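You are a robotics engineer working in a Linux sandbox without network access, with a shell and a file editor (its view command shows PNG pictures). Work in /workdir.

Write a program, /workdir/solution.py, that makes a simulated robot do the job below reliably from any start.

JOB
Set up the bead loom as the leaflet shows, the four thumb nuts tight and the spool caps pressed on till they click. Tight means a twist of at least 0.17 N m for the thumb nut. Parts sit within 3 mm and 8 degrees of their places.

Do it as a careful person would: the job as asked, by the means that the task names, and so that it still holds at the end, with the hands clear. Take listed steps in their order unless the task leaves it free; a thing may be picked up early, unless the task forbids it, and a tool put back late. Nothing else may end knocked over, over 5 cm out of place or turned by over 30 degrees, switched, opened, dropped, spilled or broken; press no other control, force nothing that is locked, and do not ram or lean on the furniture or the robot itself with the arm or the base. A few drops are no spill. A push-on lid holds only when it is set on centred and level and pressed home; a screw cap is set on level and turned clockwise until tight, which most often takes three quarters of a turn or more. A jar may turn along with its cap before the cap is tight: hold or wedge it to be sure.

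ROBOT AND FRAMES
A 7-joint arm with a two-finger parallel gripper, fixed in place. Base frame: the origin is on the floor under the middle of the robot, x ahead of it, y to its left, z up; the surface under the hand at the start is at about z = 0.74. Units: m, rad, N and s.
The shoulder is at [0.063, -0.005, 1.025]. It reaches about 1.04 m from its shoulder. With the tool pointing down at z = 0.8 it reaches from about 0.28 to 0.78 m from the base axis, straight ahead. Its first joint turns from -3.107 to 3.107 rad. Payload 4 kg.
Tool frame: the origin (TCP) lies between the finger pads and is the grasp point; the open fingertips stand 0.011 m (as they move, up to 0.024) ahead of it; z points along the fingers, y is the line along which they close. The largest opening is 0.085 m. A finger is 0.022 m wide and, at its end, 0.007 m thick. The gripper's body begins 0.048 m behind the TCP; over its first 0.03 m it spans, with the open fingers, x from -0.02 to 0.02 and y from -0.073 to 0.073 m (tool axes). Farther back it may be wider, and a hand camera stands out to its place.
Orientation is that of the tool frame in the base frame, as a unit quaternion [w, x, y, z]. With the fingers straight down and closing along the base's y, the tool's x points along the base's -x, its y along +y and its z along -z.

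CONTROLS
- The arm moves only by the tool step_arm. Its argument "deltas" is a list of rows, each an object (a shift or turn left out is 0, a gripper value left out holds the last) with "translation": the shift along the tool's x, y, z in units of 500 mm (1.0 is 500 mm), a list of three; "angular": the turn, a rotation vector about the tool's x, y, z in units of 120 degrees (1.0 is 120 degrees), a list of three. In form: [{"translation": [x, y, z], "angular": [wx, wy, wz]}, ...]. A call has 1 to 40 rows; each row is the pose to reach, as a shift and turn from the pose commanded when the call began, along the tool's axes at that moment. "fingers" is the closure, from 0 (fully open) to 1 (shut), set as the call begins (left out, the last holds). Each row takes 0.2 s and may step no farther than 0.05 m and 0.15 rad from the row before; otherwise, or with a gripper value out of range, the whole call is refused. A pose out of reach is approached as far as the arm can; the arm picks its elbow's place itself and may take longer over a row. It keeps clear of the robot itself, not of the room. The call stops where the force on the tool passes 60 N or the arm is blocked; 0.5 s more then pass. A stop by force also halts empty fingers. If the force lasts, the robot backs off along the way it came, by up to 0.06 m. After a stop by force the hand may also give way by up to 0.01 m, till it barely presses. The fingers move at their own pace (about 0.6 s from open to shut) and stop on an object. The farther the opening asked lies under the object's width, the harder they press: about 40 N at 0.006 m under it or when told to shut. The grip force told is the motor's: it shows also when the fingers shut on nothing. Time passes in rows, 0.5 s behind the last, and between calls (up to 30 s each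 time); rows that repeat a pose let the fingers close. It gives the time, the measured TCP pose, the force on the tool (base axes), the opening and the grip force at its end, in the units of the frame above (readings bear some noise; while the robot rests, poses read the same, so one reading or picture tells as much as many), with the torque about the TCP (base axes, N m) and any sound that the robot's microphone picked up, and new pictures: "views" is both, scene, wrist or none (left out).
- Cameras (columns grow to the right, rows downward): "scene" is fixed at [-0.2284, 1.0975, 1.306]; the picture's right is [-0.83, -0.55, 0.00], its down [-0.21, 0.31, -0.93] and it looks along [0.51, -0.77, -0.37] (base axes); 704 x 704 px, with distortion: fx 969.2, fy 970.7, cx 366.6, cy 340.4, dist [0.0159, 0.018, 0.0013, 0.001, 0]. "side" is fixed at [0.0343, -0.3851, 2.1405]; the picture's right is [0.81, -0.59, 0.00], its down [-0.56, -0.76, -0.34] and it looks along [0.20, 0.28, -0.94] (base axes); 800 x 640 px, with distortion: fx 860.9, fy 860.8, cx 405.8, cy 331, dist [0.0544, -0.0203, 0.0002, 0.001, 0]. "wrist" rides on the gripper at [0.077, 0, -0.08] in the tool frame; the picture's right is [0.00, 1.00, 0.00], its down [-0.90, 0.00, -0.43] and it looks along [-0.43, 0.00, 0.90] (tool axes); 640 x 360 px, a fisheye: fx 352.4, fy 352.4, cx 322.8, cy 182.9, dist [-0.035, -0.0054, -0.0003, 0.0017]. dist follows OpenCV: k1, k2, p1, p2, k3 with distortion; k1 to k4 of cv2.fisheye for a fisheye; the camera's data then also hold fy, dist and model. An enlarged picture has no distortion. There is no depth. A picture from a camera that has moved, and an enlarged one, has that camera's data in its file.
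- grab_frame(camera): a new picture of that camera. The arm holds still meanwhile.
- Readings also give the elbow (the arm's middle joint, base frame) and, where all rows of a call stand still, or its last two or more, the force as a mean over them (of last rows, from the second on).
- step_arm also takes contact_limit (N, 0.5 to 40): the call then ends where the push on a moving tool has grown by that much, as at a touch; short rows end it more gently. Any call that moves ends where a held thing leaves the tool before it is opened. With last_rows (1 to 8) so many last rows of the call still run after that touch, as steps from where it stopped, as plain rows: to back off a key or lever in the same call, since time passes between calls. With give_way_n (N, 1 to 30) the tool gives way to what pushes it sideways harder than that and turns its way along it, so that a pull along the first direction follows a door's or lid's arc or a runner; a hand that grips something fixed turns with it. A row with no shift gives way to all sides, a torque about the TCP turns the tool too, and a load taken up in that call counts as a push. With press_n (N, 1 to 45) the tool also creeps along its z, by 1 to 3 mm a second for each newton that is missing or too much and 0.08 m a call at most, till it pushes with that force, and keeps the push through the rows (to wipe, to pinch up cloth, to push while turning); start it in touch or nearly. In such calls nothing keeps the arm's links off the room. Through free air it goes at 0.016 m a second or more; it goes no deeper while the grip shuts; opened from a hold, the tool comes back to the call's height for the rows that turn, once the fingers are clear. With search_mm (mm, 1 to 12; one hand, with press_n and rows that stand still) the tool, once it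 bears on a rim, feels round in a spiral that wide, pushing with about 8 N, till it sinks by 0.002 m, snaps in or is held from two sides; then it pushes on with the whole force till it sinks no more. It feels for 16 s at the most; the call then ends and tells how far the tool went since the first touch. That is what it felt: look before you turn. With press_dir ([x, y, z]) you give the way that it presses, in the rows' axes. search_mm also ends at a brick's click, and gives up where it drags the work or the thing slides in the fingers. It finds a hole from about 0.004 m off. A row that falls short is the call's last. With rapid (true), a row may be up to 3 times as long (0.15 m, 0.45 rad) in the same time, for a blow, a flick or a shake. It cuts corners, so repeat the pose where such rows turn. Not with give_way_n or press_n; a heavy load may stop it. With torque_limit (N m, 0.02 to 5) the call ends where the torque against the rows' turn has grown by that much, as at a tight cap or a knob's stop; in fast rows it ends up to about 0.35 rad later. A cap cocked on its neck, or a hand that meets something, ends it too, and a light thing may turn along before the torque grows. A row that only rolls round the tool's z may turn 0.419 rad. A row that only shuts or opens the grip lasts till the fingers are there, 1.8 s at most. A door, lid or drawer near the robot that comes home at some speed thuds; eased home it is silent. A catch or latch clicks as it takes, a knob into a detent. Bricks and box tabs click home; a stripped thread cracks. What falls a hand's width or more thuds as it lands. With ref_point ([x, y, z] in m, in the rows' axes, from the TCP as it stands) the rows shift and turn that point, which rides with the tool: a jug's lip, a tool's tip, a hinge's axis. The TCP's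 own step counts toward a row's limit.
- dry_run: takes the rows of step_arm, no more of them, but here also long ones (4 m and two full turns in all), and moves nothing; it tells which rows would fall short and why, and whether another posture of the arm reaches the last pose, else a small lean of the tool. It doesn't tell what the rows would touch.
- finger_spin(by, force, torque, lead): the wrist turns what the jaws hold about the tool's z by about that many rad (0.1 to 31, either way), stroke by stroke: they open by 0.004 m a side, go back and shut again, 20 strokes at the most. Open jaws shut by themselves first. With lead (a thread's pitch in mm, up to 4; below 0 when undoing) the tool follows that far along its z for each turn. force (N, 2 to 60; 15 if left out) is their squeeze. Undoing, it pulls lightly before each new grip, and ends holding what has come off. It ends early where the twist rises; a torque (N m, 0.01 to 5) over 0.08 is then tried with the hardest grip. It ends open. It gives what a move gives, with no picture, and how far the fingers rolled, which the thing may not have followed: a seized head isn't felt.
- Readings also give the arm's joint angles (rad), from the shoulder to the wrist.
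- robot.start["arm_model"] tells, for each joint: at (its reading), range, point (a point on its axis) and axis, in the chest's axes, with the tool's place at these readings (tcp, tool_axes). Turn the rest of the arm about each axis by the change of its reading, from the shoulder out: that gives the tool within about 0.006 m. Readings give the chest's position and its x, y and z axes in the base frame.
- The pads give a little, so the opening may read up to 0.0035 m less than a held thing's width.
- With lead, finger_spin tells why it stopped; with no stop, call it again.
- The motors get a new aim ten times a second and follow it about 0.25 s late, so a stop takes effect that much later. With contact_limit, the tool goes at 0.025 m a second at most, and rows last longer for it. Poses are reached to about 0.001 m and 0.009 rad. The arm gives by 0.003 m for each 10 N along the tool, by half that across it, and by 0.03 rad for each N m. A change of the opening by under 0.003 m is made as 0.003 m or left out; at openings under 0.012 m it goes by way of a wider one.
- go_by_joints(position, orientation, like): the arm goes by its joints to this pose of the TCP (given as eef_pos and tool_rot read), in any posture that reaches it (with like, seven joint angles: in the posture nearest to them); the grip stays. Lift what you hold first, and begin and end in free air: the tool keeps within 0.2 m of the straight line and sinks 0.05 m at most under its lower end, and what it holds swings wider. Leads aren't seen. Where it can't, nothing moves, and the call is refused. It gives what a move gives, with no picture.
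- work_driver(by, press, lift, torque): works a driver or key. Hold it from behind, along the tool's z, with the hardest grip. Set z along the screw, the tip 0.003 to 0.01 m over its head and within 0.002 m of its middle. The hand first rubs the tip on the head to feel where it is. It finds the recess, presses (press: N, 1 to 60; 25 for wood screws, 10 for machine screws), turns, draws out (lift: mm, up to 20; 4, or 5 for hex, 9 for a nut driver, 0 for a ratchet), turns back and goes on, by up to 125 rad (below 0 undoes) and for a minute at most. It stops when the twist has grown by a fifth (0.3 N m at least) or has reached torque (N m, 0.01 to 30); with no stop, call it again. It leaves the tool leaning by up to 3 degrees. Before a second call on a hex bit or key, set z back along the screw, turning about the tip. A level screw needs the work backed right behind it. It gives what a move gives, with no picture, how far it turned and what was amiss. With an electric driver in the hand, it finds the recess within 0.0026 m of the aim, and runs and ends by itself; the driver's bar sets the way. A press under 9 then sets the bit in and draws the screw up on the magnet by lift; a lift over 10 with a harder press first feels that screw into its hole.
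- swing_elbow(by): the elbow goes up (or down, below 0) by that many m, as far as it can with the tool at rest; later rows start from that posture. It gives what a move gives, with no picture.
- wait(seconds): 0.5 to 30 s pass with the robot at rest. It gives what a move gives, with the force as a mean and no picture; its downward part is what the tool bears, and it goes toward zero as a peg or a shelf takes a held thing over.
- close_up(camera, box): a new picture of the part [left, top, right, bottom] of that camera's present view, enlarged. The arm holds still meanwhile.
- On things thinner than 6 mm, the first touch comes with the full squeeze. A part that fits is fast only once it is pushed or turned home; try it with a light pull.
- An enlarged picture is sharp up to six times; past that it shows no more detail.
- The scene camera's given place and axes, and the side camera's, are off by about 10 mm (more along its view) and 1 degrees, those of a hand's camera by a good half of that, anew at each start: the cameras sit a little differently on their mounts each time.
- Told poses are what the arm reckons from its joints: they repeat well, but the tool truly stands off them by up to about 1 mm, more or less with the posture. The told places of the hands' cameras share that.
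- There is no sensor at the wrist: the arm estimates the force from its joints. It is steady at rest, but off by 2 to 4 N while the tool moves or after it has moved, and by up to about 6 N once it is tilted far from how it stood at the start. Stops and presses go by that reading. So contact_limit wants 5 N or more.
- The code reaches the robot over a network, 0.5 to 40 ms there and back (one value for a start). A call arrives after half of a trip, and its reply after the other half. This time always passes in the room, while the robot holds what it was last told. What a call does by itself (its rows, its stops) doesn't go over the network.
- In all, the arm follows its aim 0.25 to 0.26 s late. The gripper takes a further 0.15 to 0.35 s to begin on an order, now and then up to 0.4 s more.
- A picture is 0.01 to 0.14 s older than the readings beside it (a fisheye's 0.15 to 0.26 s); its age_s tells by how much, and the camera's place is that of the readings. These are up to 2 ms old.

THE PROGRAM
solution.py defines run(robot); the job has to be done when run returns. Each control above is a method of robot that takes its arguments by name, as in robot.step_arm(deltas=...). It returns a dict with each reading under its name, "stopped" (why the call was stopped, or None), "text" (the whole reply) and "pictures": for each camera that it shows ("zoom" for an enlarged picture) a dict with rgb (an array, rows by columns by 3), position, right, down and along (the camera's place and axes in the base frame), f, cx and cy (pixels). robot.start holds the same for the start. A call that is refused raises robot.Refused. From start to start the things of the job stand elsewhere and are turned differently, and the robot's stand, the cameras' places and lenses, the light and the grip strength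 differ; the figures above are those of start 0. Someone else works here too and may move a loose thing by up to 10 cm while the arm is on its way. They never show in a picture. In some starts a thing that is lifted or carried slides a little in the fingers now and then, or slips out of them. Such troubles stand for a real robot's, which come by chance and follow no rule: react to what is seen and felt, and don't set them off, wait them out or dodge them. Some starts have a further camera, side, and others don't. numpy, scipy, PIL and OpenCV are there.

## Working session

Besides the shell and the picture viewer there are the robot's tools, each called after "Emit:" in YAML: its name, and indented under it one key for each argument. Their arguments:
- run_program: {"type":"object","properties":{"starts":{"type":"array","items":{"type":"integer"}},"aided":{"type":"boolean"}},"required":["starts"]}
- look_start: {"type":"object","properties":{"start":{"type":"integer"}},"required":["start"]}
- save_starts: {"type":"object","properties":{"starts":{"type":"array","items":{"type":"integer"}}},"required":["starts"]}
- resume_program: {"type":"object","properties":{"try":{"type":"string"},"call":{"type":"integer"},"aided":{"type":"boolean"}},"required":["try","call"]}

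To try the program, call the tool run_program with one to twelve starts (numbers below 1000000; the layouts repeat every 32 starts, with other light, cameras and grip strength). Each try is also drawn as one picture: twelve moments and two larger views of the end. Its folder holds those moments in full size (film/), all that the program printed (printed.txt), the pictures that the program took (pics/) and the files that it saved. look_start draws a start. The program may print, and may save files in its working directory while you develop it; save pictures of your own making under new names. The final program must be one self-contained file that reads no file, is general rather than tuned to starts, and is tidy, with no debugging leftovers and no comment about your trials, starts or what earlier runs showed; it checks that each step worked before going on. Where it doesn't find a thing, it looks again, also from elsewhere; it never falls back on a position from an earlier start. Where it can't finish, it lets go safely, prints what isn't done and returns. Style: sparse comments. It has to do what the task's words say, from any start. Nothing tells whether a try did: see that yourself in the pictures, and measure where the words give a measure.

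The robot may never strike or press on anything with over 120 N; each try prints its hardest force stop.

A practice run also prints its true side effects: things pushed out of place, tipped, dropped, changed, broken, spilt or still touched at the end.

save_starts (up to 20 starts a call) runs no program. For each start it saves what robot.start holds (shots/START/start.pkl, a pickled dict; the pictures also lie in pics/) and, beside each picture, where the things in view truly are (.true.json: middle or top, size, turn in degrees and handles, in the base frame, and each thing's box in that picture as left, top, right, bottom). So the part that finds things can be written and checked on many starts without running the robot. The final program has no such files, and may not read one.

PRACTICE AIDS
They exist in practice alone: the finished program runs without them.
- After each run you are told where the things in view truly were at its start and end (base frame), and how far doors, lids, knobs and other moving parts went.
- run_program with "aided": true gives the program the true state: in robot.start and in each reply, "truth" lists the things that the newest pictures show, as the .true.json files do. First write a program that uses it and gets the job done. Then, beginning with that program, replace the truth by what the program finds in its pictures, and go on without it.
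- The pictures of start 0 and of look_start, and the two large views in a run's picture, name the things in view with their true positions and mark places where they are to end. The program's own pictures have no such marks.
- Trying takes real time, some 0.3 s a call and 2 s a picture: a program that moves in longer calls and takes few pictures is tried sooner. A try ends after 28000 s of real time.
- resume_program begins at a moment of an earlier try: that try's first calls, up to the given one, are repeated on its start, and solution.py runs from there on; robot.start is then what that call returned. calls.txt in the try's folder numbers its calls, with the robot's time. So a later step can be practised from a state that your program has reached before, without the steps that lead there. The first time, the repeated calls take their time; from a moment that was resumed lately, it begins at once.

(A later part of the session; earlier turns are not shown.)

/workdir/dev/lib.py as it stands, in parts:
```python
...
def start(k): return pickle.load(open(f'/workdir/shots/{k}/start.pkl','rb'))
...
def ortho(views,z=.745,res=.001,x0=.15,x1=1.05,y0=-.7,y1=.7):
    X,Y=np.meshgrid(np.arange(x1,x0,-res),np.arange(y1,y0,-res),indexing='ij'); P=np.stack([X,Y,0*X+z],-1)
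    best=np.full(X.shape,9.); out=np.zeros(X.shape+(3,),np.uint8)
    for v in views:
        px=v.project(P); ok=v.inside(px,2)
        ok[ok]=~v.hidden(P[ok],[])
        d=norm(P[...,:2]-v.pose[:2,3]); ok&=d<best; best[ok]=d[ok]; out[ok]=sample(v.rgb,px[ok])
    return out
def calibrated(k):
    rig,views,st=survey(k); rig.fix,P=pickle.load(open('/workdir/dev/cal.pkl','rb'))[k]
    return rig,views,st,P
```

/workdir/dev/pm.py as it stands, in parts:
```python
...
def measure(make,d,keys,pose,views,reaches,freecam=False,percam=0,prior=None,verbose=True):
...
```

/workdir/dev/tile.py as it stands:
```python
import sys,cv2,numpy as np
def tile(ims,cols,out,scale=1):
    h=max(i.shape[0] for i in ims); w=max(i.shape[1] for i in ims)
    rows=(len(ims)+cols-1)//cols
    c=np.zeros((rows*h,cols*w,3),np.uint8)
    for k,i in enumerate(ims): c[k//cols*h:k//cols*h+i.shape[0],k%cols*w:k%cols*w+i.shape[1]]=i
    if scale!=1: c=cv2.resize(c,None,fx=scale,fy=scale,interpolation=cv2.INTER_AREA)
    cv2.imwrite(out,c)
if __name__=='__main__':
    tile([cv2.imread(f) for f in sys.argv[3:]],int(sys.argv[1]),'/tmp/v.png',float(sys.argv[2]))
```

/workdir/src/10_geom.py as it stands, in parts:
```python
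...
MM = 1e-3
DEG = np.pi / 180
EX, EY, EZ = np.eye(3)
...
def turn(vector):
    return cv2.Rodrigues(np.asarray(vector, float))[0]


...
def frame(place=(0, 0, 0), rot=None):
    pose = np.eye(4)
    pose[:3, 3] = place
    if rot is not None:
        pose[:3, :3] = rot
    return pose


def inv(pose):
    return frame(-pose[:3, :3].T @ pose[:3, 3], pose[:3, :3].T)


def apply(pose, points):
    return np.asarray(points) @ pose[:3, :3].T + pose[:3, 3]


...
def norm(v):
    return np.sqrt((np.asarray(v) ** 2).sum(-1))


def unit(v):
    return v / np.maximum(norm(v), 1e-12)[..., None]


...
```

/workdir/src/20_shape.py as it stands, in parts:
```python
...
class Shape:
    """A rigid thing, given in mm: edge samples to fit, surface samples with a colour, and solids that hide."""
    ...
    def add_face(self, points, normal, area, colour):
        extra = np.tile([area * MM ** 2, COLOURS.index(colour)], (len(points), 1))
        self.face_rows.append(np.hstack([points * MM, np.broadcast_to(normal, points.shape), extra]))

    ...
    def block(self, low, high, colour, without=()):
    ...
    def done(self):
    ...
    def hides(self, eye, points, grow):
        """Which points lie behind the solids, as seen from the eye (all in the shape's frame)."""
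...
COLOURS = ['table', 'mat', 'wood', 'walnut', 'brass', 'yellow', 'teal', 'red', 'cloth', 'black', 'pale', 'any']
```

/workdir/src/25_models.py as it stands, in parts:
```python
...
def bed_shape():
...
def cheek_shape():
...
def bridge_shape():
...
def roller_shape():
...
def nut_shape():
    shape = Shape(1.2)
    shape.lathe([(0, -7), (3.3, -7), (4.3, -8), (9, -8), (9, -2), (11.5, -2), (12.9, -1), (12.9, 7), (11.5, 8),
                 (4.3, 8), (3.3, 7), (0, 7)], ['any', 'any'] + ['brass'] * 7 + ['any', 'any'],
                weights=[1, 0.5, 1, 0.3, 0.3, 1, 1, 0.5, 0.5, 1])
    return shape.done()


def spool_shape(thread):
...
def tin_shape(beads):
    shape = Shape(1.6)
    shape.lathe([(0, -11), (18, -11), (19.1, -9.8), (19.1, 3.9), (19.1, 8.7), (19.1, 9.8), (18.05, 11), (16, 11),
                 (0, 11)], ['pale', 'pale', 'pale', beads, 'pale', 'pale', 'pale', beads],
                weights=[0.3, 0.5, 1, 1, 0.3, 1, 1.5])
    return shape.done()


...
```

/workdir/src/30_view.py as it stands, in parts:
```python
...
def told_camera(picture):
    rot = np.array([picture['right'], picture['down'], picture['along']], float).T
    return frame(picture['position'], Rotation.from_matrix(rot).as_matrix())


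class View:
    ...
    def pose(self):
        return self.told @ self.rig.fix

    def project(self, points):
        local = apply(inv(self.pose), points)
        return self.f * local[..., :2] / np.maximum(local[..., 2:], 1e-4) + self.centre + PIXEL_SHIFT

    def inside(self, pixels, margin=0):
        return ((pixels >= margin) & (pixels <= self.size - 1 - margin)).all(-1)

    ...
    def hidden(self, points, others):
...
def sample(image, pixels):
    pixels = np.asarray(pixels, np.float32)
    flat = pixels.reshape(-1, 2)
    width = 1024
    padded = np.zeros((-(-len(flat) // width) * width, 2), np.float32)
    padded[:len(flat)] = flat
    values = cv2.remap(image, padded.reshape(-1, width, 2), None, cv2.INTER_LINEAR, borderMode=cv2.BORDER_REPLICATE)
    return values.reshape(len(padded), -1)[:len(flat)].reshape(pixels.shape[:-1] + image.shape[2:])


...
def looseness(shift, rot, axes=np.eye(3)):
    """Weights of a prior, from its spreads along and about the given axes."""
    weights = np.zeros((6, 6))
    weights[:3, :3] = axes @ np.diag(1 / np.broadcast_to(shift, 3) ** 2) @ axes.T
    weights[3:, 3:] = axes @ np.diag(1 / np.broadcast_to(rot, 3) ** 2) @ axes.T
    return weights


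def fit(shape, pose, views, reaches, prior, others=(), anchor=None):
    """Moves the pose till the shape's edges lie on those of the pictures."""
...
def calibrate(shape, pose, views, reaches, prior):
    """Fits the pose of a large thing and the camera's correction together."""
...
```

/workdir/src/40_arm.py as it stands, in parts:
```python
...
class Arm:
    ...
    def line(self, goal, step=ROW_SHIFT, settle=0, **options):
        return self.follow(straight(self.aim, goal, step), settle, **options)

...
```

View /tmp/o.png

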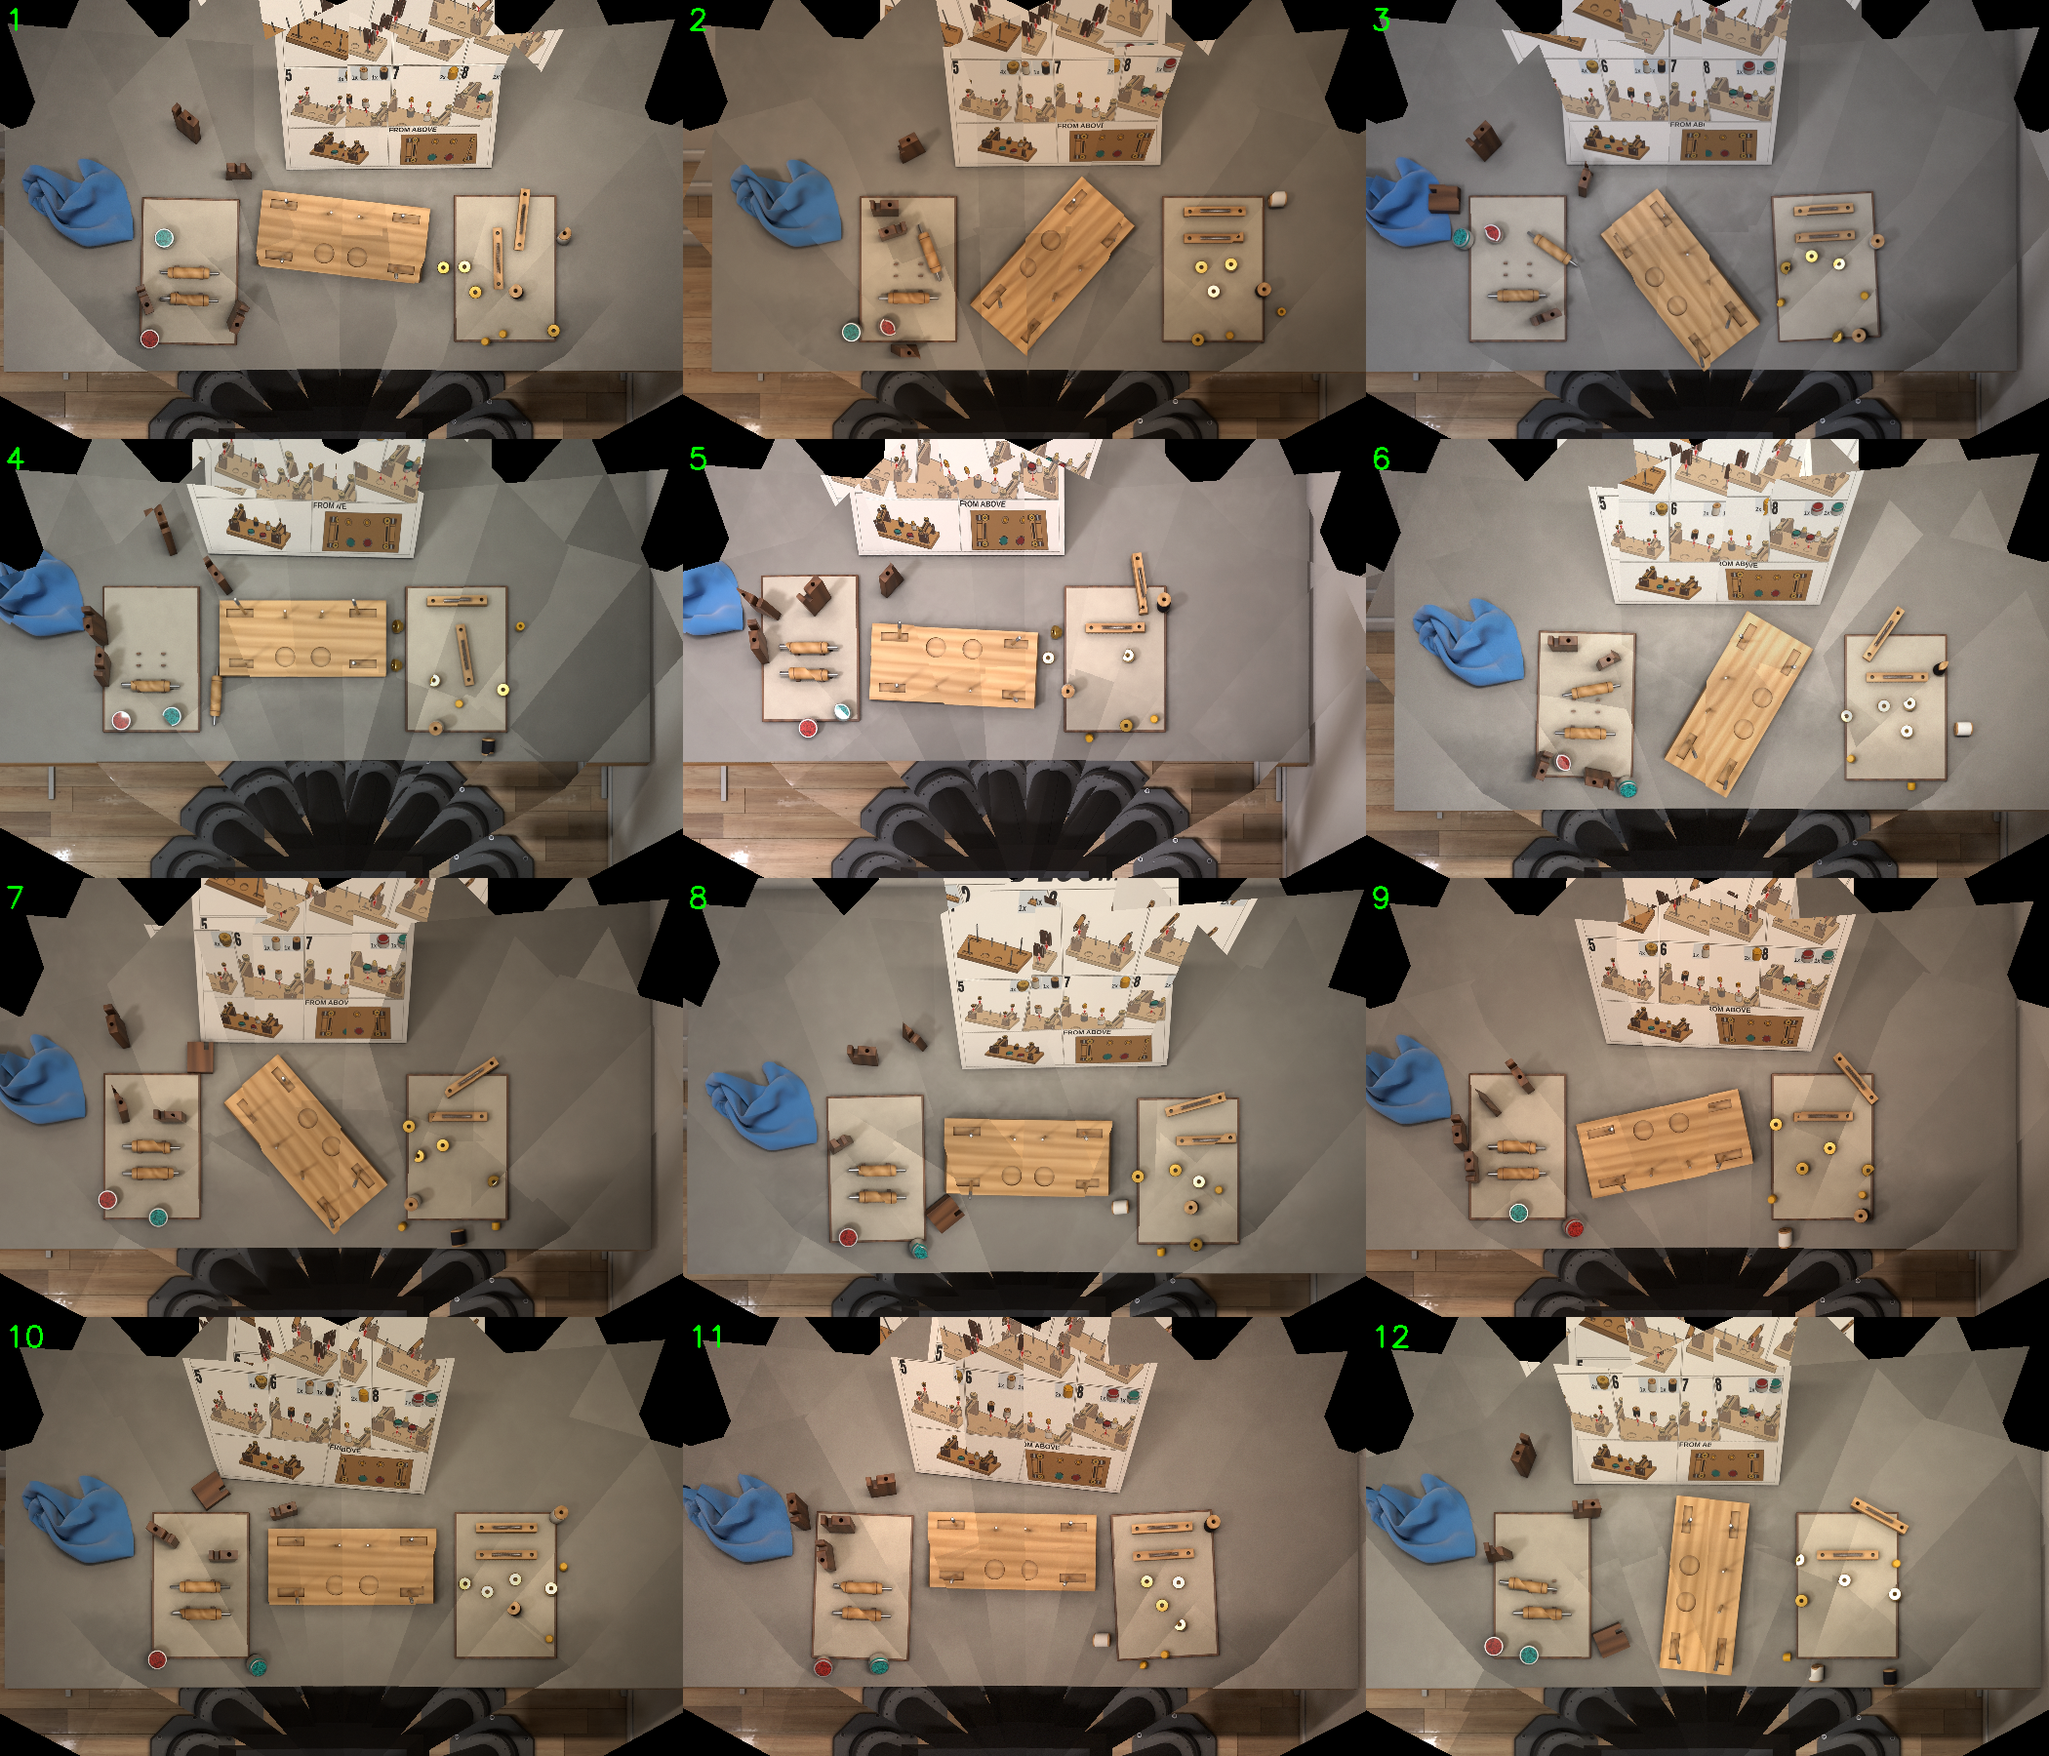

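```bash
cd /workdir && cat > dev/m4.py <<'EOF'
exec(open('/workdir/dev/pm.py').read()); exec(open('/workdir/dev/lib.py').read())
def mat(d):
    s=Shape(4); L,W,H=d['L'],d['W'],d['H']; r=d['r']
    c=[(-L,-W),(L,-W),(L,W),(-L,W)]; ci=[(r-L,r-W),(L-r,r-W),(L-r,W-r),(r-L,W-r)]
    for k in range(4):
        a,b=c[k],c[(k+1)%4]; n=unit(np.array([b[1]-a[1],a[0]-b[0],0.]))
        s.line((*a,H),(*b,H),EZ,n,0.01); s.line((*a,d['z0']),(*b,d['z0']),-EZ,n)
        s.line((*ci[k],d['Hi']),(*ci[(k+1)%4],d['Hi']),EZ,EZ)
    s.block((-L,-W,0),(L,W,H-1),'mat'); return s.done()
def leaf(d):
    s=Shape(4); W=d['W']; a=d['a']*DEG; up=np.array([np.sin(a),0,np.cos(a)]); n=np.array([-np.cos(a),0,np.sin(a)])
    b=np.array([0,0,d['z']])
    s.line(b-EY*W,b+EY*W,n,n)
    for y in (-W,W): s.line(b+EY*y,b+EY*y+up*300,n,n)
    s.add_face(np.zeros((1,3)),EZ,0,'any'); return s.done()
for k,(lx,ly),(rx,ry),(fx,fy,fyaw) in ((10,(.495,.29),(.495,-.335),(.70,.045,-5)),(12,(.495,.34),(.495,-.285),(.705,.06,0)),(4,(.595,.39),(.595,-.235),(.775,.065,-1.5))):
    rig,views,st,P=calibrated(k)
    for x,y,W in ((lx,ly,100),(rx,ry,105)):
        d,p=measure(mat,dict(L=150,W=W,H=9,Hi=9,r=4,z0=0),[],frame([x,y,.74]),views,[8,5,3,2],prior=looseness([.02,.02,1e-5],[1e-5,1e-5,.1]),verbose=False)
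        d,p=measure(mat,d,['L','W','H','Hi','r','z0'],p,views,[2,2,1,1,.6,.6],prior=looseness([.02,.02,1e-5],[1e-5,1e-5,.1]))
    d,p=measure(leaf,dict(W=210,a=40,z=2),['W','a'],frame([fx,fy,.74],turn(EZ*fyaw*DEG)),views,[20,20,15,15,10,10,8,8,5,5,3,2,2,1,1],prior=looseness([.02,.02,.01],[1e-5,1e-5,.1]))
EOF
python3 dev/m4.py
```

```text
med res 0.232 mm pos [496.04 289.53 740.  ] rot [-0.    0.    0.05] {'L': 149.75, 'W': 99.72, 'H': 7.11, 'Hi': 8.27, 'r': 4.83, 'z0': -0.4}
med res 0.341 mm pos [ 496.08 -335.3   740.  ] rot [ 0.   -0.   -0.03] {'L': 149.78, 'W': 104.69, 'H': 7.91, 'Hi': 8.49, 'r': 4.77, 'z0': -0.38}
med res 0.164 mm pos [704.58  40.72 742.59] rot [-0.   -0.   -4.63] {'W': 210.67, 'a': 33.79}
med res 0.325 mm pos [495.85 339.66 740.  ] rot [ 0.  0. -0.] {'L': 149.84, 'W': 99.88, 'H': 6.99, 'Hi': 8.1, 'r': 4.84, 'z0': -0.47}
med res 0.389 mm pos [ 496.33 -285.74  740.  ] rot [-0.   -0.   -0.01] {'L': 149.88, 'W': 104.88, 'H': 7.08, 'Hi': 8.29, 'r': 4.69, 'z0': 0.03}
med res 0.182 mm pos [707.57  64.75 742.99] rot [-0.  -0.  -0.4] {'W': 211.12, 'a': 36.35}
med res 0.318 mm pos [594.89 390.54 740.  ] rot [ 0.   -0.   -0.02] {'L': 150.01, 'W': 99.46, 'H': 6.95, 'Hi': 8.12, 'r': 4.54, 'z0': -0.84}
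med res 0.431 mm pos [ 597.33 -234.54  740.  ] rot [-0.   -0.   -0.04] {'L': 151.44, 'W': 104.56, 'H': 7.11, 'Hi': 7.96, 'r': 4.46, 'z0': -0.48}
med res 0.212 mm pos [811.71  64.26 742.28] rot [-0.    0.   -1.38] {'W': 210.72, 'a': 34.55}
```

```bash
cd /workdir && cat > /tmp/l.py <<'EOF'
exec(open('/workdir/dev/lib.py').read())
from scipy.optimize import least_squares
s=start(0)
def proj(p,X):
    C=told_camera(p); K=np.array([[p['f'],0,p['cx']],[0,p['fy'],p['cy']],[0,0,1]])
    return cv2.projectPoints(apply(inv(C),X),np.zeros(3),np.zeros(3),K,np.array(p['dist']))[0][:,0]
def corners(x):
    a=x[3]*DEG; up=np.array([np.sin(a),0,np.cos(a)])*x[4]
    return apply(frame([x[0],x[1],.742],turn(EZ*x[2])),np.array([EY*.211,-EY*.211,EY*.211+up,-EY*.211+up]))
obs=np.array([(495,158),(632,329),(587,21),(757,217)])
def res(x): return np.r_[(proj(s['pictures']['side'],corners(x))-obs+x[5:7]).ravel(),(proj(s['pictures']['scene'],corners(x))[[0,2]]-[(168,372),(77,153)]+x[7:9]).ravel(),x[5:]*.1]
r=least_squares(res,[.68,0,0,35,.35,0,0,0,0]); print(r.x.round(3),r.fun.round(1),corners(r.x))
rig,views,st,P=calibrated(0)
# cloth + chock close view
v=[views[i] for i in (1,3,22,23)]
cv2.imwrite('/tmp/s.png',np.vstack([np.hstack([x.rgb[...,::-1] for x in v[:2]]),np.hstack([x.rgb[...,::-1] for x in v[2:]])]))
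EOF
python3 /tmp/l.py
```

```text
[  0.652   0.044  -0.064  27.893   0.312  20.148  17.558   7.178 -28.43 ] [ 0.8 -1.1  0.7  5.2 -1.6 -3.1 -0.1 -1.1 -0.4 -1.8  0.3  2.1  2.   1.8
  0.7 -2.8] [[ 0.66590319  0.25494203  0.742     ]
 [ 0.63879782 -0.16618657  0.742     ]
 [ 0.81173882  0.24555552  1.01808634]
 [ 0.78463345 -0.17557308  1.01808634]]
```

```bash
cd /workdir
cat > /tmp/col.py <<'EOF'
exec(open('/workdir/dev/lib.py').read())
SH=dict(cheek=cheek_shape(),bridge=bridge_shape(),roller=roller_shape(),nut=nut_shape(),black=spool_shape('black'),white=spool_shape('pale'),teal=tin_shape('teal'),red=tin_shape('red'),bed=bed_shape())
def kind(n): return next(k for k in ('cheek','bridge','roller','nut','black','white','teal','red','bed') if k in n.replace('threaded','').split() or k in n.split())
def tpose(t):
    k=kind(t['name']); R=turn(EZ*t['yaw']*DEG); c=np.array(t['centre'])
    if k=='roller': R=R@turn(EX*np.pi/2)
    if k=='bridge': R=R@turn(EZ*np.pi/2); c[2]-=.002
    if k=='bed': c[2]=.74
    return k,frame(c,R)
data={}
for k in range(14):
    rig,views,st,P=calibrated(k)
    o=ortho([v for v in views if v.tag=='survey'],res=.004,x0=.42,x1=.9,y0=-.6,y1=.6); white=np.median(o.reshape(-1,3),0); print(k,white)
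    things=[]
    for t in st['truth']:
        kd,p=tpose(t)
        if t['tilt']>5 and kd!='roller': continue
        p=P if kd=='bed' else fit(SH[kd],p,views,[1.5,1,.6],looseness(1*MM,.02))
        things.append((kd,p))
    for kd,p in things:
        s=SH[kd]; oth=[(SH[a],b) for a,b in things if b is not p and norm(b[:3,3]-p[:3,3])<.25]
        for v in views:
            f=s.face[::7] if kd=='bed' else s.face
            pts=apply(p,f[:,:3]); n=f[:,3:6]@p[:3,:3].T; px=v.project(pts); c=(unit(v.pose[:3,3]-pts)*n).sum(1)
            ok=np.flatnonzero(v.inside(px,2)&(c>.25))
            if not len(ok): continue
            ok=ok[~v.hidden(pts[ok],oth)]; ok=ok[~s.hides(apply(inv(p),v.pose[:3,3]),f[ok,:3],-.4*MM)]
            if not len(ok): continue
            rgb=sample(cv2.GaussianBlur(v.rgb,(0,0),.8),px[ok])
            for ci in set(f[ok,7]):
                m=f[ok,7]==ci
                data.setdefault((kd,COLOURS[int(ci)]),[]).append(np.c_[rgb[m],np.tile(white,(m.sum(),1)),n[ok][m,2],(f[ok,6]*c[ok])[m]])
    # table / mats / cloth / paper by fixed places
pickle.dump({k:np.vstack(v) for k,v in data.items()},open('/tmp/col.pkl','wb'))
EOF
python3 /tmp/col.py && cat > /tmp/col2.py <<'EOF'
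import pickle,numpy as np
D=pickle.load(open('/tmp/col.pkl','rb'))
for k,d in D.items():
    if k[1]=='any': continue
    l=np.log(d[:,:3]+12)-np.log(d[:,3:6]+12); f=np.c_[l.mean(1),l[:,0]-l[:,1],l[:,1]-l[:,2]]
    for nm,m in (('top',d[:,6]>.7),('side',d[:,6]<=.7)):
        if m.sum()>50: print('%-7s%-7s%-5s'%(*k,nm),*[np.percentile(f[m,i],[5,25,50,75,95]).round(2) for i in range(3)])
EOF
python3 /tmp/col2.py
```

```text
Traceback (most recent call last):
  File "/tmp/col.py", line 13, in <module>
    o=ortho([v for v in views if v.tag=='survey'],res=.004,x0=.42,x1=.9,y0=-.6,y1=.6); white=np.median(o.reshape(-1,3),0); print(k,white)
  File "<string>", line 32, in ortho
  File "src", line 389, in sample
cv2.error: OpenCV(4.12.0) /io/opencv/modules/imgproc/src/imgwarp.cpp:1703: error: (-215:Assertion failed) !_map1.empty() in function 'remap'
python3.13: can't open file '/tmp/col2.py': [Errno 2] No such file or directory
```

```bash
cd /workdir && python3 - <<'EOF'
s=open('src/30_view.py').read()
s=s.replace("padded = np.zeros((-(-len(flat) // width) * width, 2), np.float32)","padded = np.zeros(((len(flat) // width + 1) * width, 2), np.float32)")
open('src/30_view.py','w').write(s)
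EOF
cat > /tmp/col2.py <<'EOF'
import pickle,numpy as np
D=pickle.load(open('/tmp/col.pkl','rb'))
for k,d in D.items():
    if k[1]=='any': continue
    l=np.log(d[:,:3]+12)-np.log(d[:,3:6]+12); f=np.c_[l.mean(1),l[:,0]-l[:,1],l[:,1]-l[:,2]]
    for nm,m in (('top',d[:,6]>.7),('side',d[:,6]<=.7)):
        if m.sum()>50: print('%-7s%-7s%-5s'%(*k,nm),*[np.percentile(f[m,i],[5,25,50,75,95]).round(2) for i in range(3)])
EOF
python3 /tmp/col.py | tr '\n' ' '; echo; python3 /tmp/col2.py
```

```text
0 [143. 129. 113.] 1 [143. 131. 116.] 2 [129. 111.  91.] 3 [120. 116. 112.] 4 [132. 128. 116.] 5 [169. 156. 143.] 6 [165. 154. 142.] 7 [123. 108.  92.] 8 [143. 131. 115.] 9 [139. 119. 100.] 10 [126. 113.  94.] 11 [148. 127. 108.] 12 [146. 134. 115.] 13 [129. 119. 103.] 
bed    wood   top   [-0.07  0.08  0.15  0.22  0.3 ] [0.13 0.16 0.17 0.19 0.21] [0.2  0.23 0.25 0.27 0.32]
bed    wood   side  [-0.96 -0.79 -0.65 -0.51 -0.34] [0.1  0.17 0.2  0.22 0.25] [0.1  0.22 0.27 0.31 0.36]
cheek  walnut top   [-1.16 -0.53 -0.39 -0.29 -0.15] [0.12 0.18 0.22 0.26 0.31] [0.02 0.07 0.11 0.15 0.21]
cheek  walnut side  [-1.17 -1.01 -0.9  -0.79 -0.6 ] [0.09 0.16 0.21 0.24 0.28] [0.04 0.1  0.13 0.17 0.22]
roller pale   top   [-0.57 -0.29 -0.1   0.14  0.45] [-0.07 -0.04 -0.01  0.01  0.14] [-0.12 -0.08 -0.05 -0.01  0.14]
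roller pale   side  [-0.53 -0.27 -0.14 -0.02  0.15] [-0.03 -0.01  0.    0.02  0.12] [-0.06 -0.02 -0.    0.01  0.11]
roller wood   top   [-0.23 -0.07  0.02  0.1   0.2 ] [0.16 0.19 0.2  0.22 0.25] [0.21 0.26 0.29 0.32 0.37]
roller wood   side  [-0.82 -0.49 -0.3  -0.16  0.01] [0.13 0.19 0.22 0.24 0.27] [0.14 0.23 0.29 0.33 0.37]
bridge wood   top   [-0.42 -0.01  0.07  0.15  0.23] [0.14 0.17 0.19 0.21 0.24] [0.2  0.23 0.26 0.29 0.34]
bridge wood   side  [-0.79 -0.65 -0.53 -0.4  -0.21] [0.1  0.18 0.21 0.23 0.26] [0.11 0.22 0.28 0.31 0.35]
bridge pale   top   [-0.27 -0.13 -0.05  0.02  0.12] [0.15 0.17 0.18 0.2  0.22] [0.19 0.21 0.23 0.25 0.29]
black  black  side  [-1.88 -1.69 -1.57 -1.45 -0.97] [-0.03  0.    0.03  0.08  0.2 ] [-0.16 -0.11 -0.05  0.03  0.19]
black  wood   top   [-0.28 -0.08  0.02  0.1   0.19] [0.14 0.17 0.19 0.21 0.23] [0.19 0.24 0.27 0.3  0.34]
black  wood   side  [-1.27 -0.65 -0.3  -0.14  0.05] [0.05 0.12 0.17 0.2  0.23] [0.05 0.14 0.23 0.27 0.32]
teal   pale   top   [0.04 0.28 0.45 0.57 0.65] [-0.2  -0.14 -0.09 -0.07 -0.04] [-0.14 -0.11 -0.09 -0.08 -0.06]
teal   pale   side  [-0.47 -0.29 -0.14  0.03  0.3 ] [-0.18 -0.07 -0.02  0.01  0.05] [-0.09 -0.05 -0.01  0.02  0.04]
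teal   teal   top   [-0.4  -0.19 -0.05  0.19  0.41] [-1.09 -0.83 -0.54 -0.35 -0.2 ] [-0.11 -0.09 -0.08 -0.06 -0.05]
teal   teal   side  [-0.73 -0.56 -0.44 -0.31 -0.1 ] [-0.79 -0.56 -0.37 -0.23 -0.12] [-0.05 -0.02  0.01  0.03  0.05]
red    pale   top   [0.22 0.41 0.51 0.57 0.65] [-0.08 -0.06 -0.04 -0.01  0.06] [-0.15 -0.12 -0.1  -0.08 -0.06]
red    pale   side  [-0.52 -0.32 -0.15  0.04  0.34] [-0.05 -0.01  0.02  0.06  0.19] [-0.1  -0.06 -0.01  0.02  0.05]
red    red    top   [-0.6  -0.34 -0.12  0.15  0.63] [-0.08  0.24  0.44  0.69  0.92] [-0.15 -0.12 -0.06 -0.04 -0.01]
red    red    side  [-0.74 -0.6  -0.46 -0.34 -0.16] [0.12 0.22 0.29 0.41 0.62] [-0.05 -0.02  0.01  0.03  0.07]
nut    brass  top   [-0.54 -0.39 -0.18  0.17  0.61] [-0.09  0.05  0.16  0.19  0.21] [-0.08  0.23  0.56  0.64  0.68]
nut    brass  side  [-0.83 -0.58 -0.43 -0.35 -0.25] [0.11 0.17 0.2  0.22 0.24] [0.24 0.41 0.53 0.63 0.72]
white  wood   top   [-0.26 -0.06  0.01  0.07  0.15] [0.16 0.18 0.2  0.22 0.24] [0.19 0.24 0.27 0.3  0.34]
white  wood   side  [-0.74 -0.36 -0.18 -0.06  0.07] [0.03 0.09 0.14 0.19 0.23] [0.02 0.08 0.15 0.23 0.31]
white  pale   side  [-0.55 -0.29 -0.1   0.06  0.21] [-0.03 -0.01  0.    0.02  0.05] [-0.06 -0.03 -0.    0.03  0.06]
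```

```bash
cd /workdir && cat > /tmp/col3.py <<'EOF'
exec(open('/workdir/dev/lib.py').read())
def st(name,views,pts,white):
    f=[]
    for v in views:
        px=v.project(pts); ok=v.inside(px,2); ok[ok]=~v.hidden(pts[ok],[])
        if ok.any(): f.append(sample(cv2.GaussianBlur(v.rgb,(0,0),.8),px[ok]))
    l=np.log(np.vstack(f)+12.)-np.log(white+12); f=np.c_[l.mean(1),l[:,0]-l[:,1],l[:,1]-l[:,2]]
    print('%-7s'%name,*[np.percentile(f[:,i],[2,25,50,75,98]).round(2) for i in range(3)])
def g(x0,x1,y0,y1,z,s=.002): return np.array([(x,y,z) for x in np.arange(x0,x1,s) for y in np.arange(y0,y1,s)])
for k in (10,12):
    rig,views,s,P=calibrated(k); dy=0 if k==10 else .05
    white=np.median(np.vstack([sample(v.rgb,p[v.inside(p)]) for v in views for p in [v.project(g(.42,.6,-.55,.55,.74,.01))]]),0); print(white)
    st('table',views,g(.7,.9,-.55,-.3,.74),white); st('table2',views,g(.32,.34,-.12,.12,.74),white)
    st('mat',views,g(.36,.42,-.36+dy,-.26+dy,.749),white)
    st('rim',views,g(.3480,.349,-.36+dy,-.26+dy,.748),white)
    st('cloth',views,g(.6,.66,.48+dy,.56+dy,.755),white)
    st('paper',views,g(.7235,.724,-.1,.15,.768) if k==12 else g(.72,.7205,.0,.08,.763),white)
    if k==10: st('yellow',views,g(.535,.543,-.458,-.45,.75,.001),white)
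EOF
python3 /tmp/col3.py
```

```text
[155. 125.  91.]
table   [-0.25 -0.14 -0.1  -0.06  0.03] [-0.12 -0.11 -0.1  -0.1  -0.09] [-0.14 -0.13 -0.13 -0.12 -0.11]
table2  [-0.19 -0.13 -0.09 -0.05  0.05] [-0.12 -0.11 -0.11 -0.1  -0.09] [-0.16 -0.15 -0.14 -0.14 -0.13]
mat     [-0.06  0.02  0.12  0.17  0.22] [-0.09 -0.09 -0.08 -0.08 -0.08] [-0.11 -0.1  -0.1  -0.09 -0.08]
rim     [-1.08 -0.47 -0.41 -0.26 -0.18] [-0.12 -0.11 -0.11 -0.1  -0.07] [-0.17 -0.15 -0.15 -0.14 -0.13]
cloth   [-0.88 -0.42 -0.27 -0.22 -0.16] [-0.64 -0.62 -0.6  -0.56 -0.43] [-0.65 -0.58 -0.56 -0.55 -0.49]
paper   [-0.65  0.19  0.29  0.33  0.4 ] [-0.12 -0.11 -0.11 -0.1   0.15] [-0.17 -0.16 -0.16 -0.15  0.2 ]
yellow  [-0.57 -0.29 -0.15 -0.09  0.05] [0.1  0.11 0.12 0.13 0.16] [0.63 0.69 0.89 1.03 1.22]
[163. 147. 117.]
table   [-0.29 -0.17 -0.11 -0.05  0.02] [-0.03 -0.03 -0.02 -0.02 -0.01] [-0.09 -0.08 -0.08 -0.07 -0.06]
table2  [-0.84 -0.2  -0.1   0.02  0.18] [-0.04 -0.02  0.    0.16  0.21] [-0.12 -0.1  -0.07  0.2   0.28]
mat     [0.01 0.07 0.12 0.15 0.26] [-0.01 -0.01 -0.   -0.    0.  ] [-0.07 -0.05 -0.05 -0.04 -0.03]
rim     [-0.87 -0.51 -0.43 -0.35 -0.24] [-0.04 -0.03 -0.02 -0.01  0.01] [-0.12 -0.1  -0.09 -0.08 -0.07]
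cloth   [-0.91 -0.55 -0.32 -0.24 -0.04] [-0.56 -0.54 -0.52 -0.47 -0.32] [-0.62 -0.53 -0.51 -0.5  -0.41]
paper   [-0.91 -0.5  -0.37 -0.18  0.36] [-0.71 -0.02  0.21  0.23  0.72] [-0.11 -0.1   0.17  0.24  0.28]
```

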